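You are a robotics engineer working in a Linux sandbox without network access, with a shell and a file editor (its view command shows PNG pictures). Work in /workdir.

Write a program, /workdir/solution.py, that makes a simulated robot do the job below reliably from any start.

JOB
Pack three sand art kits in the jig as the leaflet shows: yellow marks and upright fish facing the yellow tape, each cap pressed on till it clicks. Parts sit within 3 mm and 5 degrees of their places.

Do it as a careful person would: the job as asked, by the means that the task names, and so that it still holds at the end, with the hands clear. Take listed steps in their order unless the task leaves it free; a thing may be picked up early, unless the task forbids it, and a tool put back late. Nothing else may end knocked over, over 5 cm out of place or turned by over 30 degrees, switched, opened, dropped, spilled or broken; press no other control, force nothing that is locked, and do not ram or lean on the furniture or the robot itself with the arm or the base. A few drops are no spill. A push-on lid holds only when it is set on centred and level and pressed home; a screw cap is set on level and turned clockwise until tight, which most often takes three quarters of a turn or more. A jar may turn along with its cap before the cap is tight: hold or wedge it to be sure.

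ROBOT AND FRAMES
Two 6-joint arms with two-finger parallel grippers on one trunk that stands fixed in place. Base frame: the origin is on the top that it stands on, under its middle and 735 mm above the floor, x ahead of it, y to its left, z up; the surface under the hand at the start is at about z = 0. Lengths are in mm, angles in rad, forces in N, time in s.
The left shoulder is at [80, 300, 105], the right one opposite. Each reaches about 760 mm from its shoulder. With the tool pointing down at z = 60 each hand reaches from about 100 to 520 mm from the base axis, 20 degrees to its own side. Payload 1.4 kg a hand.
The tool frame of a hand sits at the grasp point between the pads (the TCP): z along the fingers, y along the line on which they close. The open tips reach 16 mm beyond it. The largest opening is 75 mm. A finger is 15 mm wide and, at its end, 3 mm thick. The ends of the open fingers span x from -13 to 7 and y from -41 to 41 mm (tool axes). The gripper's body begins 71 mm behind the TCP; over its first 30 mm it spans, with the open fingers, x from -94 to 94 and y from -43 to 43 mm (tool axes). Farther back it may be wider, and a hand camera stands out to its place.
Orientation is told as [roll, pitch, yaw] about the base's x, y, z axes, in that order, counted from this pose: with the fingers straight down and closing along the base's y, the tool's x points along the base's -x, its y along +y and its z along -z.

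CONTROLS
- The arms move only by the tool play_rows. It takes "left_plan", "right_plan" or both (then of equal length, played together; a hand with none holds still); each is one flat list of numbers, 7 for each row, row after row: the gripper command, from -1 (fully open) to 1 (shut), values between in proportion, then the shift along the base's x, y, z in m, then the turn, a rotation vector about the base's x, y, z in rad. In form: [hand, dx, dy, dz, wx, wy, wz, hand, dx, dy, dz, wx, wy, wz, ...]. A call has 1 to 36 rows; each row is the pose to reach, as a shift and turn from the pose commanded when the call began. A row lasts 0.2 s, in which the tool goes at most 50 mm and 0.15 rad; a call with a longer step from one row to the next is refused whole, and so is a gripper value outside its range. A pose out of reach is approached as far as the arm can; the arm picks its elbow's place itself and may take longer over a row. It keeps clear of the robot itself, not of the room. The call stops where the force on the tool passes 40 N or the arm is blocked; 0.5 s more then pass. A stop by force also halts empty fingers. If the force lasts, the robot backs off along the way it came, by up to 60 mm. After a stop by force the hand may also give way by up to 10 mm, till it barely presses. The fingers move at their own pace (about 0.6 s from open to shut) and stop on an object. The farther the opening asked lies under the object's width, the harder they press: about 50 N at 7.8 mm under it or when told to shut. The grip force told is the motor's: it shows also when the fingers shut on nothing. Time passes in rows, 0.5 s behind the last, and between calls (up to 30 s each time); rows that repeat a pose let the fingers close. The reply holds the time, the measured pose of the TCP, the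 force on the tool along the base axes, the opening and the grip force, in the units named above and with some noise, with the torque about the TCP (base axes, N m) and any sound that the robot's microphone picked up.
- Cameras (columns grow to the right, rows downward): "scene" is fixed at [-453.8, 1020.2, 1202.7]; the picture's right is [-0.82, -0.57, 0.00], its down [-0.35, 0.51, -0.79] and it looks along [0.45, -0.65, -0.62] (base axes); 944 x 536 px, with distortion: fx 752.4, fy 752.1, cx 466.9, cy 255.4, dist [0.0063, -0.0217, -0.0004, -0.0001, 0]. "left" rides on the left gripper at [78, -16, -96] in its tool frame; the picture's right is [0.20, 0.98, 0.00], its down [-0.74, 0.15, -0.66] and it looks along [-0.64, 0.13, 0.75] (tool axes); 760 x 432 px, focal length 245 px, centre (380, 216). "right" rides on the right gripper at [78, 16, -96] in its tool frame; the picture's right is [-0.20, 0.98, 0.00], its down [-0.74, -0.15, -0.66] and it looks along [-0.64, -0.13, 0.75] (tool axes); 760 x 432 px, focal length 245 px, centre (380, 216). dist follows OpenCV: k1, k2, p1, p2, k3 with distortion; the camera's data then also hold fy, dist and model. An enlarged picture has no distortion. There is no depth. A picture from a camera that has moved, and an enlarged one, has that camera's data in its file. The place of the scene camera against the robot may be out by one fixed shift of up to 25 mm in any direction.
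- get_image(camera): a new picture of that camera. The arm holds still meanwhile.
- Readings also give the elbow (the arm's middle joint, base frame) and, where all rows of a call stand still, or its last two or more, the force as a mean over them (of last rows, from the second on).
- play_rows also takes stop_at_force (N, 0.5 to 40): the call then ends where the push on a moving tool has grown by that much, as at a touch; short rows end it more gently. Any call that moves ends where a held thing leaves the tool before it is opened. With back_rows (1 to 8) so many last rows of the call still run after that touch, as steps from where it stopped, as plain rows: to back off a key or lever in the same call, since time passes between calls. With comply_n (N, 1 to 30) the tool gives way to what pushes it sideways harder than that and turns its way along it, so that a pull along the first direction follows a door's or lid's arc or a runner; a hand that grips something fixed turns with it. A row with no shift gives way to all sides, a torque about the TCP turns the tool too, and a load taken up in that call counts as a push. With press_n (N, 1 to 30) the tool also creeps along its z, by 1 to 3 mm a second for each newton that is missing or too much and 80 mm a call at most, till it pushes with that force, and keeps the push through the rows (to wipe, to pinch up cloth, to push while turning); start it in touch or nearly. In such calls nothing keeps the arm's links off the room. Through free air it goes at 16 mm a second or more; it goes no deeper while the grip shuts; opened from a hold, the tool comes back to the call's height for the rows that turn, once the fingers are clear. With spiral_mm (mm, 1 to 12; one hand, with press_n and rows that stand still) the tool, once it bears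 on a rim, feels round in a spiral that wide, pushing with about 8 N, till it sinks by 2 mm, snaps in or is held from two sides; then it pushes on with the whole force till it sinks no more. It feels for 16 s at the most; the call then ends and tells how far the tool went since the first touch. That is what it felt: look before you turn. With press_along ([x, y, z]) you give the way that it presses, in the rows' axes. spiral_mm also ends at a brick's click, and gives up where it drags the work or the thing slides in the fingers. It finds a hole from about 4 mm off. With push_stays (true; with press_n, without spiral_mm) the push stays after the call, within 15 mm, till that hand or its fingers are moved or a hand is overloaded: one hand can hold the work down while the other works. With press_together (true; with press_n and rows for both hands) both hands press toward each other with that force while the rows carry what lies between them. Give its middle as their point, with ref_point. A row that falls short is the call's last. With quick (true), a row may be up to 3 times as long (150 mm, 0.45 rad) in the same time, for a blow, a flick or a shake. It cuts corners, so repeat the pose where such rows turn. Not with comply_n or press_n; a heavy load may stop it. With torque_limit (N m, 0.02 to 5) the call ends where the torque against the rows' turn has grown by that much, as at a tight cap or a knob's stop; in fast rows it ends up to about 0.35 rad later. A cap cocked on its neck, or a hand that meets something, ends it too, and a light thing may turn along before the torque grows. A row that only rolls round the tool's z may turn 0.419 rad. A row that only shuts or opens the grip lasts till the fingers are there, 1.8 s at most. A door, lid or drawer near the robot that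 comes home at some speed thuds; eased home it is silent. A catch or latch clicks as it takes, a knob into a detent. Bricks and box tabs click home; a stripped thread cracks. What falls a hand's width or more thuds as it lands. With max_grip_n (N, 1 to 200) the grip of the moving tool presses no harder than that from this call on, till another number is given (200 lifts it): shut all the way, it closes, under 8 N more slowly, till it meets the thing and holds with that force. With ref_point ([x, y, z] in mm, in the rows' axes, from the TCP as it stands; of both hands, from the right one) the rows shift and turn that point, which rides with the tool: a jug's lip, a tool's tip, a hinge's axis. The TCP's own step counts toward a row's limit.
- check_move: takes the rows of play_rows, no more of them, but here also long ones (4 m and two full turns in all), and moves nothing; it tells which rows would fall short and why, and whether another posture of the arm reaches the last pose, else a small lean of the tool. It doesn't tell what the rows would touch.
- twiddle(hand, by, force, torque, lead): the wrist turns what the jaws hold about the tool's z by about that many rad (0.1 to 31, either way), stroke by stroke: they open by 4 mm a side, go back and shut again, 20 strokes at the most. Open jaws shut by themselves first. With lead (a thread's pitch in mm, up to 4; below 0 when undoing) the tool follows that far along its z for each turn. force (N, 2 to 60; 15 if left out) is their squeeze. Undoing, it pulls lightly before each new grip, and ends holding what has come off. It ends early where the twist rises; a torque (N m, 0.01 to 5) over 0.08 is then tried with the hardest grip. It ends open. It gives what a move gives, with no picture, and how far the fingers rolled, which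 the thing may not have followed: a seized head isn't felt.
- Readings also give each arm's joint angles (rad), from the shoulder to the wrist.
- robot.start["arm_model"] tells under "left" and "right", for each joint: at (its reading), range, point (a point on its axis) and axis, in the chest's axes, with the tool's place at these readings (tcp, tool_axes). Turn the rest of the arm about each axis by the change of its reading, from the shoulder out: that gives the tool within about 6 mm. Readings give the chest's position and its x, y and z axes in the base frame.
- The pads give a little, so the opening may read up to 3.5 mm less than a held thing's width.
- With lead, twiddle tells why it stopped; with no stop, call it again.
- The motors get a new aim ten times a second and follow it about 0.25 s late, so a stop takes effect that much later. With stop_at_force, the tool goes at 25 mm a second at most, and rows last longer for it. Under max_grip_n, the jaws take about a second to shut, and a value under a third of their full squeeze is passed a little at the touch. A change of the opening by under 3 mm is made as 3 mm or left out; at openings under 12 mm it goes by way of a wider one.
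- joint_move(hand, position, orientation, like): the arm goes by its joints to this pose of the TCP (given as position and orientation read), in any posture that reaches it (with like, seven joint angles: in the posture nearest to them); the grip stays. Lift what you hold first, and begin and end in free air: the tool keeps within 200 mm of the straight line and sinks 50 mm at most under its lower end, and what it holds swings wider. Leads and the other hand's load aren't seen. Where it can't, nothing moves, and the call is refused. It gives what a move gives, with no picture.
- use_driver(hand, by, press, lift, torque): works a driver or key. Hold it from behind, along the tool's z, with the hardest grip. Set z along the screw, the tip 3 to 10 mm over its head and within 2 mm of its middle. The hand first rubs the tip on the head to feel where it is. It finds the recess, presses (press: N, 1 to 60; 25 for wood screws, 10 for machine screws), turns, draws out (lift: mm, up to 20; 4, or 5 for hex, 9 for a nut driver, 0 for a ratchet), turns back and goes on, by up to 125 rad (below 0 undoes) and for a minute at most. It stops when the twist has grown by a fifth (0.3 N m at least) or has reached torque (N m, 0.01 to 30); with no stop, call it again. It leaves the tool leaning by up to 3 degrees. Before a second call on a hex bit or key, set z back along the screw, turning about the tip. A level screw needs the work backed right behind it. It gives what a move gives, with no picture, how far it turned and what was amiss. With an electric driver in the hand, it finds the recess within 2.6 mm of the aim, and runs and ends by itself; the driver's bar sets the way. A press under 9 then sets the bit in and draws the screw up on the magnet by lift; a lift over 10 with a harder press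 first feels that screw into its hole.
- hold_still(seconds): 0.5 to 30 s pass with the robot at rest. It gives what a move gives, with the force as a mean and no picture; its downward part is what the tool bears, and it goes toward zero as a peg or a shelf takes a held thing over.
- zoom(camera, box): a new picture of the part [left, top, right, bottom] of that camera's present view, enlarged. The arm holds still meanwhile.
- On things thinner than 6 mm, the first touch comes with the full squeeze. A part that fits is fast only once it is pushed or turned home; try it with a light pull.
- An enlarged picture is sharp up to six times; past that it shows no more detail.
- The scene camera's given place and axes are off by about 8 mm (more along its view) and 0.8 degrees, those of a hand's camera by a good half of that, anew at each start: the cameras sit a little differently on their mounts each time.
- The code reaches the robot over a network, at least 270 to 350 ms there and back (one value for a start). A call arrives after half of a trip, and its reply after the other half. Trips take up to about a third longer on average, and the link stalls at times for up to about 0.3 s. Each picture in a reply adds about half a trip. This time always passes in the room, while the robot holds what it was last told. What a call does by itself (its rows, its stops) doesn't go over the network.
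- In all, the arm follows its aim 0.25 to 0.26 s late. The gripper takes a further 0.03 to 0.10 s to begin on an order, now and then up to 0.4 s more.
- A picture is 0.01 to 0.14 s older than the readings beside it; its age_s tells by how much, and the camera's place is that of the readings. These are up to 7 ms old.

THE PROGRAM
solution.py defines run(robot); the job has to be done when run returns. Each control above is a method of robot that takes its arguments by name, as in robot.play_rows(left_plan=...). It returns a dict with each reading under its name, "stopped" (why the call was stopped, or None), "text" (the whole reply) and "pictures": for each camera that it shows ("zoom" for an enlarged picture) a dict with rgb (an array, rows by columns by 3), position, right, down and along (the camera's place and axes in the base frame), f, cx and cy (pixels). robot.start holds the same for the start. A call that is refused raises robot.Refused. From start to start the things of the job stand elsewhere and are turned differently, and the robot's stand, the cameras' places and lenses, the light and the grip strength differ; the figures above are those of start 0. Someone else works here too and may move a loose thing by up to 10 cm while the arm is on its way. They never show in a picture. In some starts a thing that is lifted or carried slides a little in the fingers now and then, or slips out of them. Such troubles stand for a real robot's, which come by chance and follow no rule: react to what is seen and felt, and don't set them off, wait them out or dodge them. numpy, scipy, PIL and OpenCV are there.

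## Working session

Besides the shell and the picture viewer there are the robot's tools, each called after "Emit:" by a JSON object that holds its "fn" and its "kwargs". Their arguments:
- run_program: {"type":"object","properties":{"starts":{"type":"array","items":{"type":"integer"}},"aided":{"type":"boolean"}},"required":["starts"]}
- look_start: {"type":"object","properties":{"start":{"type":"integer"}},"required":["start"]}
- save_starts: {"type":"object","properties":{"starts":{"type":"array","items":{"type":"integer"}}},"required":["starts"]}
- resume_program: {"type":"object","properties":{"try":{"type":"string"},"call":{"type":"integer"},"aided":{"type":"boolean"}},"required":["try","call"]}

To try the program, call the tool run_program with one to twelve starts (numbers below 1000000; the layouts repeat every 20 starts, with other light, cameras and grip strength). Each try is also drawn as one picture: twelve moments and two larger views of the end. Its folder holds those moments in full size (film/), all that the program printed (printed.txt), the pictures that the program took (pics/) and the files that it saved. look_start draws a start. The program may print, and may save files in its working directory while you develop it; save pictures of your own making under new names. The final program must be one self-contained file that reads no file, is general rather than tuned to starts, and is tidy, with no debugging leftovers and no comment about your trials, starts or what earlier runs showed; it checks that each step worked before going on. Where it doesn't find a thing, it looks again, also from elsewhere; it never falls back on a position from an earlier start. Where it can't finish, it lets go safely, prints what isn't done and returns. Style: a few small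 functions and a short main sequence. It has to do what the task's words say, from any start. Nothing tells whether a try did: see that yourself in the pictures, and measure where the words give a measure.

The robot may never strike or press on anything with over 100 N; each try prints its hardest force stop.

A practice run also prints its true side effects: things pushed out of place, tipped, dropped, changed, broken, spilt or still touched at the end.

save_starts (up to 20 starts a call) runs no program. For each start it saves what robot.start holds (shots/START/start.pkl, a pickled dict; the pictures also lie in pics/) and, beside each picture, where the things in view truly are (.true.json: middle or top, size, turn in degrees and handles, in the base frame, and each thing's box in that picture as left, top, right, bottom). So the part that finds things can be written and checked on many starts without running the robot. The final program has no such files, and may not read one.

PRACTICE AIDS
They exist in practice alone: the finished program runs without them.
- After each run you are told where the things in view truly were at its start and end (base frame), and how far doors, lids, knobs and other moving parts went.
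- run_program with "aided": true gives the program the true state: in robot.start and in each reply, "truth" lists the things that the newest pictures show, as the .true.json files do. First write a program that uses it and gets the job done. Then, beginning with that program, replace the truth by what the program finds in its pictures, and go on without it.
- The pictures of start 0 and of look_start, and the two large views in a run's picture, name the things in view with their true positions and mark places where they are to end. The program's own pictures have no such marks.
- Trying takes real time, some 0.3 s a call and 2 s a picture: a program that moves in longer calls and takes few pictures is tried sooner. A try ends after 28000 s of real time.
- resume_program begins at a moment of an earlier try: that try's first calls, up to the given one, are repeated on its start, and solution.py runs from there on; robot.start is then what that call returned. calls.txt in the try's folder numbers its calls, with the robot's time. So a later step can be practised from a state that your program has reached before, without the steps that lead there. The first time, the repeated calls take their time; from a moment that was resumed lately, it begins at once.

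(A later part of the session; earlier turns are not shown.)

```bash
cd /workdir && cat src/d_kinematics.py src/e_belief.py src/f_room.py src/g_plan.py
```

```text
# ---------------------------------------------------------------- kinematics

UPPER_ARM, FOREARM, ELBOW_BEND = 264.0, 252.25, 1.811
LOWER = np.array([-2.58, -1.536, 0.035, -1.536, -1.536, -2.059])
UPPER = np.array([2.58, 2.059, 3.054, 1.536, 1.536, 2.059])
UP = np.array([0.0, 0.0, 1.0])


def dot(a, b):
    return (a * b).sum(-1)


def forward(base, joints):
    """The tool's pose for joint angles, and each joint's place and axis."""
    swing, shoulder, elbow, wrist, side, roll = np.moveaxis(joints, -1, 0)[..., None]
    out = np.concatenate([np.cos(swing), np.sin(swing), 0 * swing], -1)
    across = np.cross(UP, out)
    rise, pitch = ELBOW_BEND - shoulder - elbow, np.pi - shoulder - elbow - wrist
    link, zero = out * np.sin(pitch) - UP * np.cos(pitch), -out * np.cos(pitch) - UP * np.sin(pitch)
    z = link * np.cos(side) + across * np.sin(side)
    x = zero * np.cos(roll) + np.cross(z, zero) * np.sin(roll)
    places = np.cumsum([base + 0 * out, 20 * out, UPPER_ARM * (out * np.sin(shoulder) + UP * np.cos(shoulder)),
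                        FOREARM * (out * np.cos(rise) + UP * np.sin(rise)), 74 * link, 40 * z], 0)
    pose = np.zeros(out.shape[:-1] + (4, 4))
    pose[..., :3, :], pose[..., 3, 3] = np.stack([x, np.cross(z, x), z, places[4] + 44 * x + 166.4 * z], -1), 1
    axes = [UP + 0 * out, across, across, across, np.cross(link, across), z]
    return pose, np.moveaxis(places, 0, -2), np.stack(axes, -2)


def inverse(base, pose):
    """The joint angles for a pose of the tool, and how far (rad) the arm then is from being stretched."""
    x, z = pose[..., :3, 0], pose[..., :3, 2]
    centre = pose[..., :3, 3] - 44 * x - 166.4 * z - base
    swing = np.arctan2(centre[..., 1], centre[..., 0])
    out = np.stack([np.cos(swing), np.sin(swing), 0 * swing], -1)
    pitch, side = np.arctan2(dot(z, out), -z[..., 2]), np.arcsin(np.clip(dot(z, np.cross(UP, out)), -1, 1))
    far, high = dot(centre, out) - 20 - 74 * np.sin(pitch), centre[..., 2] + 74 * np.cos(pitch)
    span = np.hypot(far, high)
    bend = np.arccos(np.clip((span ** 2 - UPPER_ARM ** 2 - FOREARM ** 2) / (2 * UPPER_ARM * FOREARM), -1, 1))
    shoulder = np.arctan2(far, high) - np.arctan2(FOREARM * np.sin(bend), UPPER_ARM + FOREARM * np.cos(bend))
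    elbow = bend + ELBOW_BEND - np.pi / 2
    zero = -out * np.cos(pitch)[..., None] - UP * np.sin(pitch)[..., None]
    roll = np.arctan2(dot(x, np.cross(z, zero)), dot(x, zero))
    joints = np.stack([swing, shoulder, elbow, np.pi - pitch - shoulder - elbow, side, roll], -1)
    return joints, (UPPER_ARM + FOREARM - span) / 200


# ---------------------------------------------------------------- what is where

class Belief:
    """One Kalman filter over the poses of all frames: things, arms and cameras."""

    def __init__(self):
        self.frames, self.cov = [], np.zeros((0, 0))

    def slope(self, thing, viewer):
        """How a frame, as seen from another, moves along its own axes with each unknown."""
        slope = np.zeros((6, len(self.cov)))
        for frame, sign in ((thing, 1), (viewer, -1)):
            while frame:
                slope[:, frame.index] += sign * frame.screws()
                frame = frame.parent
        return spread(inv(thing.world())) @ slope

    def doubt(self, thing, viewer):
        slope = self.slope(thing, viewer)
        return np.linalg.cholesky(slope @ self.cov @ slope.T + np.diag([1e-4] * 3 + [1e-8] * 3))

    def learn(self, slope, found, weight):
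        """Takes in that slope @ unknowns was found to be `found`, with this inverse covariance."""
        shared = self.cov @ slope.T
        gain = shared @ inv(np.eye(len(found)) + weight @ slope @ shared) @ weight
        self.cov = self.cov - gain @ shared.T
        self.cov = (self.cov + self.cov.T) / 2
        step = gain @ found
        for frame in self.frames:
            frame.nudge(step[frame.index])


class Frame:
    """A pose on a parent frame, with six unknowns in the belief."""

    def __init__(self, belief, parent, local, doubt):
        self.belief, self.index = belief, slice(len(belief.cov), len(belief.cov) + 6)
        belief.frames.append(self)
        belief.cov = np.pad(belief.cov, (0, 6))
        self.put(parent, local, doubt)

    def put(self, parent, local, doubt):
        self.parent, self.local = parent, local
        self.belief.cov[self.index] = self.belief.cov[:, self.index] = 0
        self.loosen(doubt)

    def loosen(self, doubt):
        self.belief.cov[self.index, self.index] += doubt @ doubt.T

    def world(self):
        return self.parent.world() @ self.local if self.parent else self.local

    def screws(self):
        return spread(self.world())

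    def nudge(self, step):
        self.local = self.local @ twist(step)


class Joints(Frame):
    """An arm's six joints; the unknowns are the errors of their readings."""

    def __init__(self, belief, base):
        self.read, self.error = np.zeros(6), np.zeros(6)
        super().__init__(belief, base, None, np.diag(np.radians([1.5, 1.5, 1.5, 2.5, 2.5, 3])))

    def origin(self):
        return self.parent.local[:3, 3]

    def world(self):
        return forward(self.origin(), self.read + self.error)[0]

    def screws(self):
        _, places, axes = forward(self.origin(), self.read + self.error)
        return np.r_[np.cross(places, axes).T, axes.T]

    def nudge(self, step):
        self.error = self.error + step


class Thing(Frame):
    def __init__(self, belief, shape, parent, local, doubt):
        self.shape = shape
        super().__init__(belief, parent, local, doubt)


# ---------------------------------------------------------------- keeping clear

FINGER_BALLS = np.array([(x, radius, z, radius) for z, radius, row in (
    (13, 3, (-3.5, 3)), (7, 3.2, (-9.5, -3, 3.5)), (0, 4, (-14, -5, 3)), (-9, 5, (-20, -9, 2)), (-20, 6.5, (-27, -13, 1)),
    (-33, 8.5, (-33, -16, -1)), (-48, 11, (-44, -23, -2)), (-68, 13, (-84, -58, -30, 3))) for x in row], float)
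BODY_BALLS = np.array([(x, y, -81, 16) for x in (-82, -56, -28, 0) for y in (-28, 0, 28)]
                      + [(-44, 0, z, 34) for z in (-115, -145, -175)], float)
CAMERA_BALLS = np.array([(83, 15, -102, 19), (58, 11, -112, 11), (36, 7, -118, 11), (12, 3, -124, 11)], float)


def hand_balls(side, gap):
    """The gripper and its camera as balls (x, y, z, radius) in the tool frame; the fingers come last."""
    finger = FINGER_BALLS + (0, gap / 2, 0, 0)
    return np.vstack([CAMERA_BALLS * (1, -side, 1, 1), BODY_BALLS, finger, finger * (1, -1, 1, 1)])


def part_balls(shape, local):
    """A held part as balls in the tool frame."""
    radius = shape.bounds[1, 1]
    grid = itertools.product(*[np.linspace(low + radius, high - radius, int((high - low) / 18) + 1)
                               for low, high in shape.bounds])
    return np.array([(*point, radius) for point in apply(local, np.array(list(grid)))])


class Obstacles:
    """Some boxes that stand on the table."""

    def __init__(self, things):
        boxes = np.concatenate([boxes for boxes, _ in things])
        poses = np.concatenate([np.tile(pose, (len(boxes), 1, 1)) for boxes, pose in things])
        self.half = (np.ptp(boxes, axis=2) / 2).astype(np.float32)
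        self.into = inv(poses @ shift(*boxes.mean(2).T)).astype(np.float32)

    def distance(self, points):
        """How far each point is from the nearest box; below zero, it's inside."""
        flat = points.reshape(-1, 3).T.astype(np.float32)
        nearest = np.full(flat.shape[1], np.inf, np.float32)
        for into, half in zip(self.into, self.half):
            out = abs(into[:3, :3] @ flat + into[:3, 3:]) - half[:, None]
            nearest = np.minimum(nearest, np.sqrt((np.maximum(out, 0) ** 2).sum(0)) + np.minimum(out.max(0), 0))
        return nearest.reshape(points.shape[:-1])

    def clearance(self, arm, joints, balls):
        """For each posture, the least room round the arm and the balls that its tool carries."""
        tool, places, _ = forward(arm.joints.origin(), joints)
        links = np.concatenate([places[:, 2:3] + (places[:, 3:4] - places[:, 2:3]) * np.linspace(0, 1, 6)[:, None],
                                places[:, 4:5]], 1)
        carried = apply(tool, balls[:, :3])
        points, radii = np.concatenate([carried, links], 1), np.r_[balls[:, 3], np.full(7, 38)]
        room = np.minimum(self.distance(points), points[..., 2]) - radii
        upper = (places[:, 2:3] - places[:, 1:2]) / UPPER_ARM
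        offset = carried - places[:, 1:2]
        own = np.linalg.norm(offset - upper * np.clip(dot(offset, upper), 0, UPPER_ARM)[..., None], axis=2)
        return np.minimum(room.min(1), (own - balls[:, 3] - 42).min(1))


# ---------------------------------------------------------------- choosing grasps

Seat = namedtuple('Seat', 'parent local depth')    # a part rests here, and is free once risen by depth
HOVER, ENTRY_TILT, PLAY = 7, 12, 28                # PLAY: the fingers open this much wider than the part
HAND_BOXES = np.reshape([(-12, 7, -1, 1, 6, 16), (-22, 7, -4, 4, -6, 6), (-35, 8, -11, 11, -24, -6),
                         (-52, 8, -20, 20, -48, -24), (-96, 16, -26, 26, -98, -48), (-78, -10, -8, 8, -250, -98),
                         (-10, 100, -12, 12, -135, -85)], (-1, 3, 2))


class Kind:
    """A kind of part and the grasps that suit it: poses of the tool in the part's frame."""

    def __init__(self, name, shape, force, grasps, turns=(0,)):
        self.name, self.shape, self.force = name, shape, force
        self.turns = np.array([turn('z', angle) for angle in turns])
        pose, width, cost, sees_foot = map(np.array, zip(*grasps))
        part = Obstacles([(shape.boxes, HERE)])
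        body = np.vstack([CAMERA_BALLS * (1, 0, 1, 1), BODY_BALLS])
        fits = (part.distance(apply(pose, body[:, :3])) - body[:, 3]).min(1) > 3
        self.pose, self.width, self.cost, self.sees_foot = pose[fits], width[fits], cost[fits], sees_foot[fits]
        finger = FINGER_BALLS[:, :3] * (1, 0, 1)
        self.lowest = (apply(self.pose, finger)[..., 2] - FINGER_BALLS[:, 3]).min(1)
        backs = np.arange(20, 140, 5)
        gaps = part.distance(apply(self.pose[:, None] @ shift(z=-backs), finger)) - FINGER_BALLS[:, 3]
        self.standoff = backs[(gaps.min(2) > 8).argmax(1)]

    def sink(self, depth):
        """For each grasp, how deep it brings the part into a seat before the fingers must let go."""
        return np.minimum(depth, self.lowest - 6 if depth > 50 else np.full(len(self.pose), np.inf))

    def shares(self):
        """For each two grasps, from 0 to 1, how freely two hands can hold the part with them at once."""
        balls = np.array([hand_balls(0, width + PLAY) for width in self.width])
        points = np.concatenate([apply(self.pose @ shift(z=-back), balls[..., :3]) for back in (0, 30)], 1)
        room = []
        for pose, width in zip(self.pose, self.width):
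            hand = Obstacles([(HAND_BOXES + np.outer((0, 1, 0), (-1, 1)) * ((width + PLAY) / 2 + 3), pose)])
            room.append((hand.distance(points) - np.tile(balls[..., 3], 2)).min(1))
        return np.clip(np.minimum(room, np.transpose(room)) / 10, 0, 1)


def upright_grasps(sides, width, half, xs, heights, best_height, cost=0):
    """Grasps from above on an upright part; for placing it, its foot must be in the camera's view."""
    for side, x, z, lean in itertools.product(sides, xs, heights, (-45, -30, -22, -15, -7, 0, 7, 15, 22, 30, 37, 45, 60)):
        pose = shift(x, 0, z) @ turn('y', -lean) @ DOWN
        foot = apply(inv(pose), np.array([[-half, 0, 0]]))[0]
        yield (turn('z', side) @ pose, width, cost + abs(lean - 5) / 200 + abs(x) / 250 + abs(z - best_height) / 250,
               3 < np.degrees(np.arctan2(78 - foot[0], foot[2] + 96)) < 30.5)


def other_grasps(axes, width, points, angles, cost=0.1):
    """Grasps that close along the y of these axes, with the fingertips at these points of the part."""
    for side, point, angle in itertools.product((0, 180), points, angles):
        yield shift(*point) @ axes @ turn('y', angle) @ turn('z', side) @ DOWN @ shift(z=-16), width, cost, False


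FACES, EDGES, HEIGHTS, BELOW = (0, 180), (90, 270), (44, 52, 60, 72, 86, 100), (135, 180, 225)
CASES = Kind('case', CASE, 25, [*upright_grasps(FACES, 23, 47, (-32, -16, 0, 16, 32), (88,), 88),
                                *other_grasps(HERE, 19, [(0, 0, 30)], BELOW),
                                *other_grasps(HERE, 19, [(17, 0, 40)], (90,)),
                                *other_grasps(HERE, 19, [(-17, 0, 40)], (-90,))])
BOARDS = Kind('board', BOARD, 30, [*upright_grasps(FACES, 2, 42, (-30, 0, 30), HEIGHTS, 72),
                                   *other_grasps(HERE, 2, [(0, 0, 26)], BELOW)])
STRIPS = Kind('strip', STRIP, 20, [*upright_grasps(FACES, 6, 12, (0,), HEIGHTS, 72),
                                   *upright_grasps(EDGES, 25, 3, (0,), HEIGHTS, 72, 0.15),
                                   *other_grasps(HERE, 6, [(0, 0, 24)], (160, 180, 200))])
STICKS = Kind('stick', STICK, 25, [*upright_grasps((0,), 6, 3, (0,), HEIGHTS[:5], 72),
                                   *other_grasps(HERE, 6, [(0, 0, 24)], (180,))], range(0, 360, 15))
CAPS = Kind('cap', CAP, 20, [*upright_grasps(FACES, 24, 49, (-32, -16, 0, 16, 32), (28,), 28),
                             *other_grasps(turn('x', 90), 32.5, [(x, 7, 16.25) for x in (-37, 37)], range(-30, 31, 15)),
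                             *other_grasps(turn('x', 90) @ turn('z', 90), 36, [(0, 6, 42)], (-30, -15, 0), 0.2),
                             *other_grasps(HERE, 24, [(24, 0, 16)], (90, 135)),
                             *other_grasps(HERE, 24, [(-24, 0, 16)], (-90, -135))])


def entry(arm, pose, depth, sink, tilt):
    """The pose of a part that is sunk so far in its seat.  At the mouth it leans toward the arm's
    shoulder, which lets the arm reach higher; deeper in, it stands nearly upright."""
    mouth = pose[..., :3, 3] + UP * depth
    axis = np.cross(mouth - arm.joints.origin(), UP)
    angle = np.radians(tilt) * np.interp(sink, (3, 12, 22, 45), (1, 0.65, 0.3, 0.1))
    step = np.zeros(np.broadcast_shapes(axis.shape[:-1], np.shape(sink)) + (6,))
    step[..., :3], step[..., 3:] = mouth, axis / np.linalg.norm(axis, axis=-1, keepdims=True) * angle[..., None]
    return twist(step) @ shift(z=-np.asarray(sink)) @ shift(*np.moveaxis(-pose[..., :3, 3], -1, 0)) @ pose


def ease(arm, kind, pose, depth, obstacles, tilt=0):
    """For each grasp, from 0 to 1, how easily the arm takes or leaves a part at this pose with it;
    and how the part is best taken to be turned for that."""
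    pose, sink = pose @ kind.turns[:, None], kind.sink(depth)
    low, middle, high = [entry(arm, pose, depth, d, tilt) @ kind.pose for d in (sink, np.minimum(sink, 22), -HOVER)]
    back = shift(z=12) @ low if depth > 50 else low @ shift(z=-kind.standoff)
    joints, margin = arm.solve(np.stack([low, back, high, middle]))
    score = np.minimum(margin.min(0) / 0.12, 1.0) * (sink >= min(depth, 18))
    for width in np.unique(kind.width):
        able = (score > 0) & (kind.width == width)
        if able.any():
            room = obstacles.clearance(arm, joints[:3, able].reshape(-1, 6), hand_balls(arm.side, width + PLAY))
            score[able] = np.minimum(score[able], room.reshape(3, -1).min(0) / 5)
    return np.maximum(score.max(0), 0), score.argmax(0)


def best_route(kind, taking, leaving):
    """The chain of (arm, grasp) that best leads from taking a part to leaving it, and its worth.
    Both tables tell how easy that is for each arm and grasp; each further link is a hand-over."""
    def price(table):
        return np.where(table > 0.05, 1 - table, np.inf)

    ahead, links = [price(leaving * kind.sees_foot) + kind.cost], []
    for _ in range(3):
        totals = price(taking) + np.array(ahead)
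        if totals.min() < 0.5 * len(ahead):
            break
        options = price(kind.shares) + ahead[-1][::-1, None] + 0.5
        links.append(options.argmin(2))
        ahead.append(options.min(2) + kind.cost / 2)
    totals = price(taking) + np.array(ahead)
    count, arm, grasp = np.unravel_index(totals.argmin(), totals.shape)
    route = [(arm, grasp)]
    for link in links[:count][::-1]:
        route.append((1 - route[-1][0], link[route[-1]]))
    return totals.min(), route


def meeting(giver, taker, kind, hold, grasp, obstacles):
    """A pose in free air where one arm can hold a part out and the other can take it."""
    count = 6000
    poses = shift(*RNG.uniform((200, -120, 230), (360, 120, 400), (count, 3)).T)
    poses[:, :3, :3] = Rotation.random(count, random_state=RNG).as_matrix()
    solved = [arm.solve(np.stack([poses @ pose, poses @ pose @ shift(z=-kind.standoff[grasp] - 30)]))
              for arm, pose in ((giver, hold), (taker, kind.pose[grasp]))]
    score = np.minimum(solved[0][1], solved[1][1]).min(0)
    best = np.argsort(-score)[:40]
    for arm, (joints, _) in zip((giver, taker), solved):
        room = obstacles.clearance(arm, joints[:, best].reshape(-1, 6), hand_balls(arm.side, 60))
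        score[best] = np.minimum(score[best], room.reshape(2, -1).min(0) / 120)
    return poses[best[score[best].argmax()]], score[best].max()
```

```bash
cd /workdir && cat dev.py p1.py p3.py exp_base.py h3.py
```

```text
import json, glob, pickle, time, os
from PIL import Image
_src=''.join(open(f).read() for f in sorted(glob.glob('/workdir/src/[a-z]_*.py')))
open('/workdir/v/_all.py','w').write(_src)
exec(compile(_src,'/workdir/v/_all.py','exec'))
np.set_printoptions(precision=2,suppress=True,linewidth=200)
def load(f):
    f=f.replace('.png','')
    p=json.load(open(f+'.json')); p['rgb']=np.array(Image.open(f+'.png').convert('RGB'))
    return View(p)
def draw(view,items,others=[],k=2,crop=None,reach=1):
    im=cv2.resize(view.rgb.astype(np.uint8),None,fx=k,fy=k,interpolation=cv2.INTER_CUBIC)
    for i,(shape,pose) in enumerate(items):
        m,n,c=outline(view,shape,pose,others+[x for j,x in enumerate(items) if j!=i],reach,3000)
        px=(view.pixels(apply(inv(view.pose)@pose,m))+0.5)*k-0.5
        col=[(0,255,255),(255,0,255),(0,255,0),(0,80,255)][i%4]
        for p in px: cv2.circle(im,tuple((p*16).astype(int)),10,col,-1,cv2.LINE_AA,4)
    if crop: im=im[crop[1]*k:crop[3]*k,crop[0]*k:crop[2]*k]
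    return im
def save(ims,out,cols=2,scale=1.0):
    import sheet
    sheet.sheet(ims if isinstance(ims,list) else [ims],out,cols if isinstance(ims,list) else 1,scale)
def camdoubt(view,pose,mm=8,deg=3):
    return spread(inv(pose)@view.pose,mm,deg)
def camerr(view,true,est):
    """true camera pose relative to the read one, in base axes"""
    C=true@inv(est)@view.pose
    return np.r_[C[:3,3]-view.pose[:3,3],np.degrees(Rotation.from_matrix(C[:3,:3]@view.pose[:3,:3].T).as_rotvec())]
def rectify(view,pose,x0,x1,y0,y1,k,grid=10):
    """picture of the plane z=0 of pose"""
    X,Y=np.meshgrid(np.arange(x0,x1,1/k),np.arange(y1,y0,-1/k))
    P=np.stack([X,Y,0*X],-1).reshape(-1,3)
    px=view.pixels(apply(inv(view.pose)@pose,P)).reshape(X.shape+(2,))
    im=cv2.remap(view.rgb,px.astype(np.float32),None,cv2.INTER_CUBIC).clip(0,255).astype(np.uint8)
    for x in np.arange(np.ceil(x0/grid)*grid,x1,grid):
        u=int(round((x-x0)*k));cv2.line(im,(u,0),(u,8),(0,0,255),1);cv2.putText(im,'%g'%x,(u-8,20),0,0.35,(0,0,255))
        for y in np.arange(np.ceil(y0/grid)*grid,y1,grid):
            v=int(round((y1-y)*k));cv2.circle(im,(u,v),1,(0,0,255),-1)
    for y in np.arange(np.ceil(y0/grid)*grid,y1,grid):
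        v=int(round((y1-y)*k));cv2.putText(im,'%g'%y,(2,v+4),0,0.35,(0,0,255))
    return im
def param_fit(make,par,free,shots,iters=4,sig=1.5,others=None,quiet=False):
    """make(par,view)->faces ; shots: list of [views,guess,doubt]"""
    par=dict(par);p0=dict(par);poses=[]
    for k,(vs,T,D) in enumerate(shots):
        P,s=fit(vs[:1],Shape(make(par,vs[0])),T,others(k) if others else [],D);poses.append(P)
    for it in range(iters):
        nf=len(free);N=nf+6*len(shots);data=[]
        for k,(vs,T,D) in enumerate(shots):
            for v in vs:
                S=Shape(make(par,v));Q=S.quads
                A=Q.reshape(-1,3);B=np.roll(Q,-1,1).reshape(-1,3)
                dQ=[]
                for n in free:
                    q=dict(par);q[n]+=0.01;dQ.append((np.array([x for x,_ in make(q,v)],float)-Q)/0.01)
                dQ=np.array(dQ);dA=dQ.reshape(len(free),-1,3);dB=np.roll(dQ,-1,2).reshape(len(free),-1,3)
                e=outline(v,S,poses[k],others(k) if others else [],1,900)
                if not len(e[0]): continue
                sl,pl,st=edge_offsets(v,poses[k],e)
                m=e[0];d=B-A;t=np.clip(((m[:,None]-A)*d).sum(2)/((d*d).sum(1)+1e-9),0,1)
                dist=np.linalg.norm(A+t[...,None]*d-m[:,None],axis=2);j=dist.argmin(1);t=t[np.arange(len(j)),j][:,None]
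                dm=dA[:,j]*(1-t)+dB[:,j]*t
                J=np.zeros((len(m),N));J[:,:nf]=np.einsum('fnc,nc->nf',dm,sl[:,:3]);J[:,nf+6*k:nf+6*k+6]=sl
                data.append((J,pl,st))
        J,pl,st=map(np.concatenate,zip(*data))
        H0=np.zeros((N,N));g0=np.zeros(N)
        for i,n in enumerate(free): H0[i,i]=1/sig**2;g0[i]=H0[i,i]*(par[n]-p0[n])
        for k,(vs,T,D) in enumerate(shots):
            s=slice(nf+6*k,nf+6*k+6);H0[s,s]=inv(D@D.T+np.diag([1e-6]*3+[1e-10]*3));g0[s]=H0[s,s]@untwist(inv(T)@poses[k])
        x=np.zeros(N)
        for w in np.repeat((3,2.5,2,1.5) if it==0 else (2,1.5,1.2,1) if it<iters-1 else (1.2,1,.8),3):
            W=st*np.exp(-.5*((pl-(J@x)[:,None])/w)**2);tot=W.sum(1)+1e-9;aim=(W*pl).sum(1)/tot;tr=tot/(tot+.15)/1.5**2
            H=J.T*tr@J+H0;x=np.linalg.solve(H,J.T@(tr*aim)-g0)
        for i,n in enumerate(free): par[n]+=x[i]
        for k in range(len(shots)): poses[k]=poses[k]@twist(x[nf+6*k:nf+6*k+6])
    sd=np.sqrt(np.diag(inv(H)))
    print(' '.join(f'{n}={par[n]:.2f}({sd[i]:.2f})' for i,n in enumerate(free)),'rms',np.sqrt((tr*(aim-J@x)**2).sum()/tr.sum()))
    if not quiet:
      for k,(vs,T,D) in enumerate(shots):
        S=Shape(make(par,vs[0]));print(k,round(float(agreement(vs[0],poses[k][None],outline(vs[0],S,poses[k],others(k) if others else [],2,300),2)[0]),2),camerr(vs[0],T,poses[k]))
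    return par,poses
def moved(faces,x=0,y=0,z=0): return [(np.array(q)+[x,y,z],p) for q,p in faces]
R3='runs/003_start10/pics/';R4='runs/004_start10/pics/';R6='runs/006_start10/pics/'
def shot(names,T,mm=8,deg=3):
    vs=[load(n) for n in names];return [vs,T,camdoubt(vs[0],T,mm,deg)]
from dev import *
from kin import layout
import sys
class FakeArm:
    def __init__(s,side):
        s.side=side;s.joints=s;s.o=np.array([60,300.*side,105])
    def origin(s): return s.o
    def solve(s,T):
        q,slack=inverse(s.o,T);return q,np.minimum(np.minimum(q-LOWER,UPPER-q).min(-1),slack)
ARMS=[FakeArm(1),FakeArm(-1)]
def anchors(i):
    L=layout(i);J=shift(*L['jig'][0]['centre'][:2])@turn('z',L['jig'][0]['yaw'])
    R=shift(L['strip'][1]['centre'][0],L['strip'][1]['centre'][1]+33)@turn('z',-90)
    c=L['case'][1];T=shift(*c['centre'][:2])@turn('z',c['yaw'])@shift(-58)
    caps=[shift(*c['centre'])@turn('z',c['yaw'])@turn('x',-c['tilt'])@shift(z=-24) for c in L['cap']]
    return J,R,T,caps
def fixed(i):
    J,R,T,caps=anchors(i);o=shift(R[0,3]-295,R[1,3]+425);B=lambda *b:np.reshape(b,(1,3,2))
    return [(JIG.boxes,J),(RACK.boxes,R),(TRAY.boxes,T),(LEAFLET.boxes,o@shift(455,-110)@turn('z',-90)@turn('x',-30)),
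     (GREEN_BASKET.boxes,o@shift(369,449)@turn('z',-90)),(GREY_BASKET.boxes,o@shift(369,-672)@turn('z',-90)),
     (B(-150,48,-48,48,0,70),HERE),(B(-150,25,-30,30,0,800),HERE),(B(20,100,260,340,0,130),HERE),(B(20,100,-340,-260,0,130),HERE)]
SL={'board':(-50,shift(0,5.6,2)),'strip':(33,shift(-22,-2.73,2)),'stick':(85,shift(28,-2.7,2))}
if __name__=='__main__':
  print([(k.name,len(k.pose)) for k in(CASES,BOARDS,STRIPS,STICKS,CAPS)])
  for i in range(20):
    J,R,T,caps=anchors(i);F=fixed(i)+[(CAP.boxes,c) for c in caps];t0=time.time();line=f'{i:2d} '
    for K in (CASES,BOARDS,STRIPS,STICKS):
        if K is CASES:
            src=[T@shift(58,y,11) for y in ROWS];dst=[J@shift(x,0,10.5) for x in POCKETS];d0,d1=14,29.5;O=F+[(RACK.boxes*0+[[-95,90],[-85,85],[0,130]],R)];Od=O+[(CASE.boxes,p) for p in src]
        else:
            src=[R@shift(SL[K.name][0],y,12) for y in ROWS];dst=[J@shift(x,0,10.5)@SL[K.name][1] for x in POCKETS];d0,d1=21.5,106
            O=F+[(CASE.boxes,J@shift(x,0,10.5)) for x in POCKETS]
            if K is BOARDS: O=O+[(STRIP.boxes,R@shift(33,y,12)) for y in ROWS]
            if K is not STICKS: O=O+[(STICK.boxes,R@shift(85,y,12)) for y in ROWS]
            if K is not BOARDS: O=O+[(BOARD.boxes,J@shift(x,5.6,12.5)) for x in POCKETS]
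            Od=O
        Qs=np.array([np.concatenate([ease(a,K,p,d0,Obstacles(O+[(K.shape.boxes,q) for q in src[k+1:]]),0)[0] for a in ARMS]) for k,p in enumerate(src)])
        Qd=np.array([np.concatenate([ease(a,K,p,d1,Obstacles(Od),float(sys.argv[1]))[0] for a in ARMS]) for p in dst])
        E=np.minimum(Qs[:,None],Qd[None]).max(2)
        direct=max(min(E[r,p[r]] for r in range(3)) for p in itertools.permutations(range(3)))
        line+=f'| {K.name} {direct:.2f} near {E[0].min():.2f} src {Qs.max(1).min():.2f} dst {Qd.max(1).min():.2f} '
    print(line,'%.1fs'%(time.time()-t0))
from p1 import *
t0=time.time()
for K in(CASES,BOARDS,STRIPS,STICKS,CAPS): print(K.name,len(K.pose),K.sees_foot.sum(),(K.shares>.9).mean(),time.time()-t0)
for i in range(20):
    J,R,T,caps=anchors(i);line=f'{i:2d} '
    for K in (CASES,BOARDS,STRIPS,CAPS):
        F=fixed(i)+[(CAP.boxes,c) for c in caps if K is not CAPS];tilt=12
        if K is CASES:
            src=[T@shift(58,y,11) for y in ROWS];dst=[J@shift(x,0,10.5) for x in POCKETS];d0,d1=14,29.5;O=F+[(RACK.boxes*0+[[-95,90],[-85,85],[0,130]],R)];tilt=6
        elif K is CAPS:
            src=caps;dst=[J@shift(x,0,104) for x in POCKETS];d0,d1=10,25;O=F+[(CASE.boxes,J@shift(x,0,10.5)) for x in POCKETS];tilt=6
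        else:
            src=[R@shift(SL[K.name][0],y,12) for y in ROWS];dst=[J@shift(x,0,10.5)@SL[K.name][1] for x in POCKETS];d0,d1=21.5,106
            O=F+[(CASE.boxes,J@shift(x,0,10.5)) for x in POCKETS]
            if K is BOARDS: O=O+[(STRIP.boxes,R@shift(33,y,12)) for y in ROWS]
            if K is not STICKS: O=O+[(STICK.boxes,R@shift(85,y,12)) for y in ROWS]
            if K is not BOARDS: O=O+[(BOARD.boxes,J@shift(x,5.6,12.5)) for x in POCKETS]
        line+=f'| {K.name} ';done=[]
        while src:
            Qs=[np.array([ease(a,K,p,d0,Obstacles(O+[(K.shape.boxes,q) for q in src+done if q is not p]))[0] for a in ARMS]) for p in src]
            Qd=[np.array([ease(a,K,p,d1,Obstacles(O+[(K.shape.boxes,q) for q in src+done]),tilt)[0] for a in ARMS]) for p in dst]
            E=[[best_route(K,a,b) for b in Qd] for a in Qs]
            P=np.minimum([[e[0] for e in row] for row in E],9);n=len(src)
            perm=min(itertools.permutations(range(n)),key=lambda p:sum(P[r,p[r]] for r in range(n)))
            r=min(range(n),key=lambda r:P[r,perm[r]]);c,route=E[r][perm[r]]
            m=[meeting(ARMS[a],ARMS[b],K,K.pose[g],K.pose.__len__() and h,Obstacles(O))[1] for (a,g),(b,h) in zip(route,route[1:])]
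            line+=''.join('LR'[a] for a,g in route)+f'{c:.1f}'+(f'({min(m):.1f})' if m else '')+' '
            src=src[:r]+src[r+1:];done.append(dst[perm[r]]);dst=dst[:perm[r]]+dst[perm[r]+1:]
    print(line)
import numpy as np, time, pickle
from scipy.spatial.transform import Rotation as Rot
from PIL import Image
np.set_printoptions(precision=2,suppress=True,linewidth=200)
def Rz(a): return Rot.from_euler('z',a,degrees=True).as_matrix()
def Ry(a): return Rot.from_euler('y',a,degrees=True).as_matrix()
def Rx(a): return Rot.from_euler('x',a,degrees=True).as_matrix()
DOWN=np.diag([-1.,1,-1])
def rv(R): return Rot.from_matrix(R).as_rotvec()
import numpy as np, json
from scipy.spatial.transform import Rotation as Rot
LO=np.array([-2.58,-1.536,0.035,-1.536,-1.536,-2.059]);HI=np.array([2.58,2.059,3.054,1.536,1.536,2.059])
BASE={'left':np.array([60,300,105.]),'right':np.array([60,-300,105.])}
def ik(hand,p,R):
    """p (...,3), R (...,3,3) -> q(...,6), margin"""
    x,y,z=R[...,0],R[...,1],R[...,2]
    W=p-44*x-166.4*z-BASE[hand]
    a=np.arctan2(W[...,1],W[...,0]); r=np.hypot(W[...,0],W[...,1])
    er=np.stack([np.cos(a),np.sin(a),0*a],-1); et=np.stack([-np.sin(a),np.cos(a),0*a],-1)
    zr=(z*er).sum(-1); zt=(z*et).sum(-1)
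    pitch=np.arctan2(zr,-z[...,2]); q5=np.arcsin(np.clip(zt,-1,1))
    wr=r-20-74*np.sin(pitch); wz=W[...,2]+74*np.cos(pitch)
    d=np.hypot(wr,wz)
    c=(d*d-264**2-252.25**2)/(2*264*252.25)
    bend=np.arccos(np.clip(c,-1,1))
    q2=np.arctan2(wr,wz)-np.arctan2(252.25*np.sin(bend),264+252.25*np.cos(bend))
    q3=bend+1.811-np.pi/2
    q4=np.pi-pitch-q2-q3
    x0=-(er*np.cos(pitch)[...,None]+np.array([0,0,1.])*np.sin(pitch)[...,None])
    y0=np.cross(z,x0)
    q6=np.arctan2((x*y0).sum(-1),(x*x0).sum(-1))
    q=np.stack([a,q2,q3,q4,q5,q6],-1)
    m=np.minimum(q-LO,HI-q).min(-1)
    m=np.minimum(m,(516-d)/200)
    return q,m
def fk(hand,q):
    a,q2,q3,q4,q5,q6=q
    er=np.array([np.cos(a),np.sin(a),0]);et=np.array([-np.sin(a),np.cos(a),0]);ez=np.array([0,0,1.])
    e=1.811-q2-q3;pitch=np.pi-q2-q3-q4
    d=er*np.sin(pitch)-ez*np.cos(pitch)
    W=BASE[hand]+er*(20+264*np.sin(q2)+252.25*np.cos(e))+ez*(264*np.cos(q2)+252.25*np.sin(e))+74*d
    z=d*np.cos(q5)+et*np.sin(q5);x0=-(er*np.cos(pitch)+ez*np.sin(pitch));y0=np.cross(z,x0)
    x=x0*np.cos(q6)+y0*np.sin(q6)
    return W+44*x+166.4*z,np.stack([x,np.cross(z,x),z],1)

class A:
    def __init__(s,robot,hand):
        s.robot=robot;s.hand=hand;s.g=-1;s.read(robot.start)
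    def read(s,r):
        s.r=r;s.p=np.array(r[s.hand+'_position']);s.R=Rot.from_euler('xyz',r[s.hand+'_orientation']).as_matrix()@DOWN
        s.f=np.array(r[s.hand+'_contact_force']);s.gap=r[s.hand+'_finger_gap']
    def rows(s,rows,**k):
        r=s.robot.play_rows(**{s.hand+'_plan':[float(v) for d,w in rows for v in [s.g,*(np.array(d)/1000),*w]]},**k)
        s.read(r)
        if r['stopped']: print('STOP',r['stopped'])
        return r
    def by(s,d,w=(0,0,0),step=30,**k):
        d=np.array(d,float);w=np.array(w,float)
        n=max(1,int(np.ceil(max(np.linalg.norm(d)/step,np.linalg.norm(w)/0.12))))
        return s.rows([(d*i/n,w*i/n) for i in range(1,n+1)],**k)
    def to(s,p,R=None,n=1,**k):
        R=s.R if R is None else R
        for i in range(n):
            r=s.by(np.array(p)-s.p,rv(R@s.R.T),**k)
        print(s.hand,'to',np.array(p),'err',s.p-p,np.degrees(rv(s.R@R.T)),'f',s.f,'t',r['time'])
        return r
    def j(s,p,R=None,n=1):
        R=s.R if R is None else R
        q0,_=ik(s.hand,s.p,s.R);q1,m=ik(s.hand,np.array(p,float),R)
        if m<0: print('INFEASIBLE',p,q1)
        q1=np.clip(q1,LO+.01,HI-.01)
        N=int(np.ceil(np.abs(q1-q0).sum()/0.1))+1
        N=min(N,36)
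        rows=[]
        for i in range(1,N+1):
            P,Q=fk(s.hand,q0+(q1-q0)*i/N);rows.append((P-s.p,rv(Q@s.R.T)))
        r=s.rows(rows)
        for i in range(n-1): r=s.by(np.array(p)-s.p,rv(R@s.R.T))
        e=np.linalg.norm(s.p-p)
        print(s.hand,'to' if e<10 else 'FAR',np.array(p),'err',s.p-p,np.degrees(rv(s.R@R.T)),'f',s.f,'t',r['time'])
        if e>10: print(r['text'][-400:])
    def grip(s,gap,**k):
        s.g=1-2*gap/75
        return s.rows([((0,0,0),(0,0,0))],**k)
def proj(c,P):
    d=np.array(P)-c['position'];z=d@c['along']
    return np.array([c['cx']+c['f']*(d@c['right'])/z,c['cy']+c['f']*(d@c['down'])/z])
def zoomat(robot,cam,c,P,k):
    u,v=proj(c,P);H,W=c['rgb'].shape[:2];w,h=W/k/2,H/k/2
    u=np.clip(u,w,W-w);v=np.clip(v,h,H-h)
    return robot.zoom(camera=cam,box=[int(u-w),int(v-h),int(u+w),int(v+h)])
from h1 import *
from kin import layout
def scene(i):
    s=pickle.load(open(f'shots/{i}/start.pkl','rb'));return View(s['pictures']['scene'])
def anchors(i):
    L=layout(i);J=shift(*L['jig'][0]['centre'][:2])@turn('z',L['jig'][0]['yaw'])
    R=shift(L['strip'][1]['centre'][0],L['strip'][1]['centre'][1]+33)@turn('z',-90)
    c=L['case'][1];T=shift(*c['centre'][:2])@turn('z',c['yaw'])@shift(-58)
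    return J,R,T
if __name__=='__main__':
  ims=[]
  for i in (1,9,3,19):
    v=scene(i);J,R,T=anchors(i)
    S=Shape(faces(JIG,J)+faces(RK,R)+faces(TRAY,T))
    P,s=fit([v],S,np.eye(4),[],spread(v.pose,15,.8));print(s,camerr(v,np.eye(4),P))
    off=shift(R[0,3]-295,R[1,3]+425)
    ims.append(rectify(v,P@off@turn('z',-90),-700,900,-150,750,0.55,50))
  save(ims,'v/a.png',2)
```

View /workdir/start0/pics/000_scene.png

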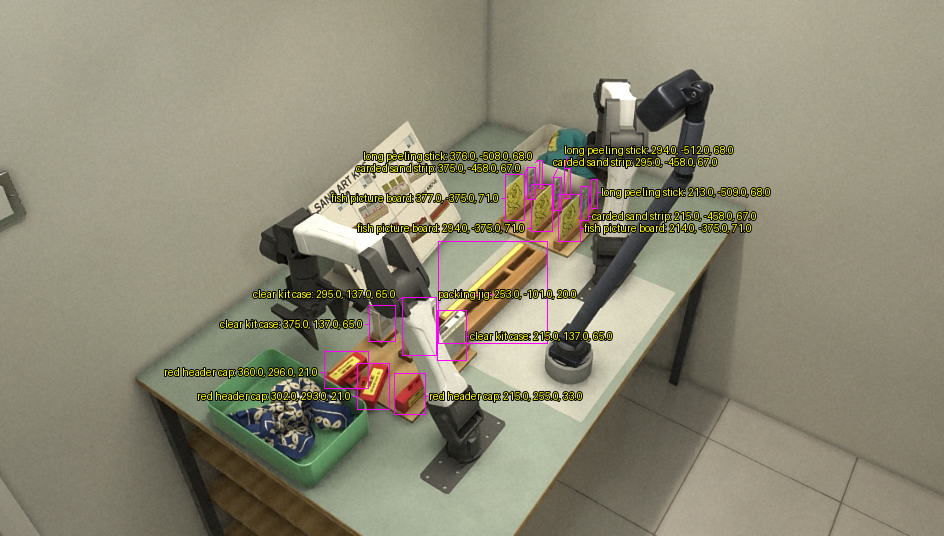

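```bash
cd /workdir && cat kin.py | tail -20; cat exp3.py; cat h1.py h2.py g7.py; ls runs runs/006_start10 runs/006_start10/pics | head -120; cat exp2.py
```

```text
    c,s=np.cos(a),np.sin(a); return np.array([[c,-s,0],[s,c,0],[0,0,1.]])
def Ry(a):
    c,s=np.cos(a),np.sin(a); return np.array([[c,0,s],[0,1,0],[-s,0,c]])
def Rx(a):
    c,s=np.cos(a),np.sin(a); return np.array([[1,0,0],[0,c,-s],[0,s,c]])
DOWN=np.diag([-1.,1,-1])
def layout(i):
    t=json.load(open(f'/workdir/shots/{i}/pics/000_scene.true.json'))['things']
    o={}
    for x in t: o.setdefault(x['name'].split()[-1],[]).append(x)
    return o
def fk(hand,q):
    a,q2,q3,q4,q5,q6=q
    er=np.array([np.cos(a),np.sin(a),0]);et=np.array([-np.sin(a),np.cos(a),0]);ez=np.array([0,0,1.])
    e=1.811-q2-q3;pitch=np.pi-q2-q3-q4
    d=er*np.sin(pitch)-ez*np.cos(pitch)
    W=BASE[hand]+er*(20+264*np.sin(q2)+252.25*np.cos(e))+ez*(264*np.cos(q2)+252.25*np.sin(e))+74*d
    z=d*np.cos(q5)+et*np.sin(q5);x0=-(er*np.cos(pitch)+ez*np.sin(pitch));y0=np.cross(z,x0)
    x=x0*np.cos(q6)+y0*np.sin(q6)
    return W+44*x+166.4*z,np.stack([x,np.cross(z,x),z],1)
def run(robot):
    rng=np.random.default_rng(1);log=[]
    T={t['name']:t for t in robot.start['truth']}
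    arms={'left':A(robot,'left'),'right':A(robot,'right')}
    for h,a in arms.items(): a.by([0,0,175-a.p[2]])
    for h,a in arms.items():
        sg=1 if h=='left' else -1;n=0
        cands=[]
        while len(cands)<22:
            c=np.array([295,195.]) if h=='left' else np.array([295,-425.])
            if len(cands)>=14: c=np.array(T['packing jig']['centre'][:2],float)
            p=np.r_[c+rng.uniform(-70,70,2),rng.uniform(180,215)];p[0]=min(p[0],310)
            R=Rz(rng.uniform(-180,180))@Ry(-rng.uniform(-30,25))@Rx(rng.uniform(-20,20))@DOWN
            q,m=ik(h,p,R);cam=p+R@[78,0,-96];look=R@[-.64,0,.75];hit=cam-look*(cam[2]-30)/look[2]
            if m>0.08 and np.linalg.norm(hit[:2]-c)<130 and cam[0]<400 and (p+R@[-94,0,-71])[0]<400 and abs(q[0])<1.15: cands.append((q,p,R))
        cands=sorted(cands[:14],key=lambda c:c[0][5])+sorted(cands[14:],key=lambda c:-c[0][5])
        for q,p,R in cands:
            a.j(p,R);pic=robot.get_image(camera=h)['pictures'][h]
            log.append((h,a.p,a.R,a.r[h+'_joint angles'],a.f,pic))
        a.j([200,sg*450,175],Rz(sg*30)@DOWN)
    pickle.dump((robot.start,log),open('log.pkl','wb'))
from dev import *
BASE={'left':np.array([60,300,105.]),'right':np.array([60,-300,105.])}
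def tool(p,R):
    T=np.eye(4);T[:3,:3]=R;T[:3,3]=p;return T
def faces(S,T=np.eye(4)): return placed(zip(S.quads,S.paint),T)
def adj(T): return spread(T,1,np.degrees(1))
def screws(h,q):
    T,pl,ax=forward(BASE[h],q);return np.r_[np.cross(pl,ax).T,ax.T]
TR=Shape(faces(TRAY)+sum([faces(CASE,shift(58,y,11)) for y in ROWS],[])+sum([faces(CAP,shift(-60,y,9)) for y in ROWS[:2]],[]))
RK=Shape(faces(RACK)+sum([faces(BOARD,shift(-50,y,12)) for y in ROWS],[]))
if __name__=='__main__':
  out={}
  for n in (10,30,31):
    st,log=pickle.load(open(f'runs/007_start{n}/log.pkl','rb'))
    jg=[t for t in st['truth'] if 'jig' in t['name']][0]
    J=shift(*jg['centre'][:2])@turn('z',jg['yaw'])
    for h in('left','right'):
        v=View(st['pictures'][h]);T=tool(st[h+'_position'],Rotation.from_euler('xyz',st[h+'_orientation']).as_matrix()@np.diag([-1,1,-1]))
        M=inv(T)@v.pose;v.pose=M;P,s=fit([v],fingers(75),np.eye(4),[],spread(M,4,.3));M=inv(P)@M;print(n,h,'mount',s,M[:3,3])
        d=np.zeros(6);Pd=np.eye(6)*.04**2;rows=[]
        for k,(hh,p,R,ja,f,pic) in enumerate([l for l in log if l[0]==h]):
            q,_=inverse(BASE[h],tool(p,R));Tt=forward(BASE[h],q+d)[0];v=View(pic);v.pose=Tt@M
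            S,A=(JIG,J) if k>=14 else (TR,shift(295,195)@turn('z',-90)) if h=='left' else (RK,shift(295,-425)@turn('z',-90))
            Jq=adj(inv(A))@screws(h,q+d);N=spread(inv(A)@Tt,4,1.);C=Jq@Pd@Jq.T+N@N.T
            best=max([fit([v],S,A,[(fingers(75),Tt)],np.linalg.cholesky(C)) for _ in range(3 if k<3 else 1)],key=lambda r:r[1]);P,s=best
            e=-untwist(inv(A)@P);Tm=A@inv(P)@Tt
            print(k,round(float(s),2),Tm[:3,3]-p,np.degrees(Rotation.from_matrix(Tm[:3,:3]@R.T).as_rotvec()),'|',np.degrees(inverse(BASE[h],Tm)[0]-q),'q',q)
            if s>.45:
                K=Pd@Jq.T@inv(C);d=d+K@e;Pd=Pd-K@Jq@Pd;rows.append((q,Tm,k))
        out[n,h]=rows
  pickle.dump(out,open('v/err.pkl','wb'))
from h1 import *
out=pickle.load(open('v/err.pkl','rb'))
def torque(h,q):
    T,pl,ax=forward(BASE[h],q)
    cm=[((pl[1]+pl[2])/2,1.2,2),((pl[2]+pl[3])/2,1.0,3),((pl[3]+pl[4])/2,.45,4),(pl[5],.4,5),(apply(T,np.array([[-35,0,-85.]]))[0],.7,6)]
    return np.array([sum(m*np.cross(c-pl[j],[0,0,-9.81])@ax[j]/1000 for c,m,n in cm if j<n) for j in range(6)])
def cols(h,q,which):
    T=forward(BASE[h],q)[0];S=screws(h,q);t=torque(h,q);c=[]
    if 'd' in which: c.append(S*np.radians(2))
    if 'b' in which: c.append(spread(shift(*BASE[h]),4,0.01)[:,:3])
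    if 'B' in which: c.append(spread(shift(*BASE[h]),4,1)[:,3:5])
    if 'm' in which: c.append(spread(T,1.5,0.01)[:,:3])
    if 'M' in which: c.append(spread(T,1.5,.5)[:,3:])
    if 'g' in which: c.append(S*t*np.radians([1,.3,.3,1,1,1]))
    if 's' in which: c.append(S*np.tanh(t/.05)*np.radians(.5))
    if 'q' in which: c.append(S*(q-[0,0,1.7,1.3,0,0])*np.radians(1))
    W=np.block([[T[:3,:3],0*np.eye(3)],[0*np.eye(3),T[:3,:3]]])
    return W@adj(inv(T))@np.hstack(c),T,W
for which in ['d','db','dbB','dbmM','dg','dbg','dbgmM','dbgsmM','dbBgsmM','dbgqmM','dbBgsqmM']:
    res=[];pars=[]
    for (n,h),rows in out.items():
        A=[];b=[]
        for q,Tm,k in rows:
            if k>=14 and n==31 and 0: continue
            c,T,W=cols(h,q,which);jig=np.zeros((6,3))
            if k>=14 and n==31: jig=(W@adj(inv(T))@spread(shift(252,-81),.3,.3))[:,[0,1,5]]
            A.append(np.c_[c,jig]);b.append(W@untwist(inv(T)@Tm))
        A=np.array(A);b=np.array(b);w0=np.r_[[1/1.]*3,[1/np.radians(.3)]*3];w=np.ones(len(b))
        for it in range(6):
            AA=(A*w0[:,None]*w[:,None,None]).reshape(-1,A.shape[2]);x=np.linalg.solve(AA.T@AA+np.eye(A.shape[2]),AA.T@(b*w0*w[:,None]).ravel())
            r=b-A@x;w=1/np.sqrt(1+((r*w0)**2).sum(1)/12)
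        r[:,3:]=np.degrees(r[:,3:]);res.append(r);pars.append(x)
    R=np.concatenate(res);print(which,'rms',R.std(0),'mad',1.48*np.median(abs(R),0))
    if which in('dbg','dbgqmM'): print(np.array(pars))
    if which=='dbgmM': keep=res
print(keep[0]);print(keep[1])
from dev import *
def toolpose(p,o):
    T=np.eye(4);T[:3,:3]=Rotation.from_euler('xyz',o).as_matrix()@np.diag([-1,1,-1]);T[:3,3]=p;return T
def start(i,h):
    s=pickle.load(open(f'shots/{i}/start.pkl','rb'));v=View(s['pictures'][h]);v.pose=inv(toolpose(s[h+'_position'],s[h+'_orientation']))@v.pose;return v
if __name__=='__main__':
    # mean pictures of the fingers, to see the spread
    for h in('left','right'):
        m=np.mean([(start(i,h).rgb.max(2)<75) for i in range(20)],0)
        Image.fromarray((255*m).astype(np.uint8)[150:]).resize((1520,564)).save(f'v/m_{h}.png')
    save(['v/m_left.png','v/m_right.png'],'v/a.png',1)
runs:
002_start10
003_start10
004_start10
005_start10
006_start10
007_start10
007_start30
007_start31

runs/006_start10:
calls.txt
film
film.png
pics
printed.txt
solution.py

runs/006_start10/pics:
000_left.json
000_left.png
000_right.json
000_right.png
000_scene.json
000_scene.png
007_left.json
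007_left.png
008_zoom.json
008_zoom.png
009_zoom.json
009_zoom.png
010_zoom.json
010_zoom.png
011_zoom.json
011_zoom.png
026_right.json
026_right.png
027_zoom.json
027_zoom.png
028_zoom.json
028_zoom.png
029_zoom.json
029_zoom.png
035_right.json
035_right.png
036_zoom.json
036_zoom.png
037_zoom.json
037_zoom.png
038_zoom.json
038_zoom.png
045_right.json
045_right.png
049_right.json
049_right.png
051_right.json
051_right.png
052_zoom.json
052_zoom.png
059_right.json
059_right.png
060_zoom.json
060_zoom.png
061_zoom.json
061_zoom.png
073_right.json
073_right.png
076_right.json
076_right.png
077_zoom.json
077_zoom.png
085_right.json
085_right.png
086_zoom.json
086_zoom.png
087_zoom.json
087_zoom.png
089_zoom.json
089_zoom.png
105_right.json
105_right.png
106_zoom.json
106_zoom.png
121_right.json
121_right.png
122_zoom.json
122_zoom.png
128_left.json
128_left.png
136_left.json
136_left.png
137_zoom.json
137_zoom.png
138_zoom.json
138_zoom.png
154_left.json
154_left.png
155_zoom.json
155_zoom.png
162_right.json
162_right.png
163_zoom.json
163_zoom.png
164_zoom.json
164_zoom.png
165_zoom.json
165_zoom.png
def G(yaw,az,th): return Rz(yaw+az)@Ry(-th)@DOWN
def shots(robot,h,pts):
    r=robot.get_image(camera=h);c=r['pictures'][h];print('shot',h,[(t['name'][:10],t['centre'],t['yaw'],t['tilt']) for t in r['truth'] if t['centre'][2]>75])
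    for P,k in pts: zoomat(robot,h,c,P,k)
def run(robot):
    L=A(robot,'left');R=A(robot,'right');sc=robot.start['pictures']['scene']
    L.j([300,300,165],DOWN)
    # straight down over the cases
    L.j([280,260,170],G(-90,0,0));L.j([280,210,175],G(-90,0,-30),n=2)
    shots(robot,'left',[([295,137,119],2),([215,137,119],2.2),([295,137,119],4),([295,255,43],3)])
    L.j([270,190,175],G(-90,0,10),n=2)
    R.j([170,-530,170],DOWN)
    R.j([250,-400,175],Rz(-30)@DOWN)
    R.j([280,-400,175],G(-90,0,0));R.j([280,-380,180],G(-90,0,-30),n=2)
    shots(robot,'right',[([295,-440,30],2),([295,-458,30],4),([215,-470,30],3)])
    R.j([260,-300,175],Rz(0)@DOWN)
    R.j([260,-160,175],G(-90,180,-10))
    R.j([260,-130,190],G(-90,180,-35),n=2)
    shots(robot,'right',[([275,-120,40],1.6),([275,-120,40],4),([275,-226,40],3)])
    R.j([260,-200,175],G(-90,180,0))
    R.j([260,-300,175],Rz(0)@DOWN)
    # board
    R.grip(36)
    R.j([214,-370,170],G(-90,0,15),n=2)
    shots(robot,'right',[])
    R.j([214,-370,80],n=2)
    shots(robot,'right',[])
    r=R.grip(0);print(r['right_finger_gap'],r['right_finger_force'])
    shots(robot,'right',[([214,-340,30],3)])
    R.by([0,0,50]);R.j([214,-250,170]);
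    R.j([190,-200,185],G(-90,60,15));R.j([250,-120,190],G(-90,180,15),n=2)
    shots(robot,'right',[(R.p+[0,-37,-68],3)])
    zoomat(robot,'scene',sc,R.p,4)
    R.j([200,-200,185],G(-90,90,15)); R.j([150,-150,90],G(-90,90,15)); R.grip(36);R.by([0,0,80])
    # strip by its faces
    R.j([215,-440,170],G(-90,0,15),n=2)
    R.j([215,-458,170],n=2)
    shots(robot,'right',[])
    R.j([215,-458,80],n=2)
    shots(robot,'right',[([215,-458,40],3)])
    r=R.grip(0);print(r['right_finger_gap'],r['right_finger_force'])
    R.by([0,0,50]);R.j([214,-250,170]);R.j([250,-120,190],G(-90,120,15),n=2)
    shots(robot,'right',[(R.p+[0,0,-50],3)])
    zoomat(robot,'scene',sc,R.p,6)
    R.j([250,-120,190],G(-90,180,15),n=1)
    zoomat(robot,'scene',sc,R.p,6)
    R.j([150,-200,90],G(-90,90,15)); R.grip(50);R.by([0,0,80])
    # strip by its edges
    R.j([295,-458,170],G(-90,90,10),n=2)
    R.j([295,-458,100],n=2)
    r=R.grip(0);print(r['right_finger_gap'],r['right_finger_force'])
    R.by([0,0,80]);R.j([230,-458,190]);R.j([250,-120,190],G(-90,120,15),n=2)
    shots(robot,'right',[(R.p+[0,0,-50],3)])
    R.j([190,-240,110],G(-90,90,15)); R.grip(50);R.by([0,0,70])
    # stick
    R.j([213,-509,170],G(-90,45,15),n=2)
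    R.j([213,-509,80],n=2)
    r=R.grip(0);print(r['right_finger_gap'],r['right_finger_force'])
    R.by([0,0,60]);R.j([214,-250,170]);R.j([250,-120,190],G(-90,120,15),n=2)
    shots(robot,'right',[(R.p+[0,0,-50],3)])
    R.j([230,-300,170],DOWN)
    # case
    L.grip(55)
    L.j([215,137,170],G(-90,0,0),n=2)
    shots(robot,'left',[])
    L.j([215,137,95],n=2)
    r=L.grip(0);print(r['left_finger_gap'],r['left_finger_force'])
    L.by([0,0,50]);L.j([240,0,150],n=2)
    shots(robot,'left',[(L.p+[0,45,-80],3)])
    zoomat(robot,'scene',sc,L.p+[0,0,-30],5)
    L.j([190,20,86]);L.grip(55);L.by([0,0,80])
    # cap
    L.j([215,255,165],G(-90,0,0),n=2)
    L.j([215,255,38],n=2)
    r=L.grip(0);print(r['left_finger_gap'],r['left_finger_force'])
    L.by([0,0,130]);L.j([215,160,175]);L.j([295,137,170],n=2)
    shots(robot,'left',[(L.p+[0,45,-30],2.5)])
    L.j([250,50,200],G(-90,0,30));L.j([260,-60,230],G(-90,0,80),n=2)
    R.j([250,-220,170],G(-90,180,10),n=2)
    shots(robot,'right',[(L.p,3),(L.p,6)])
    zoomat(robot,'scene',sc,L.p+[0,60,0],3)
```

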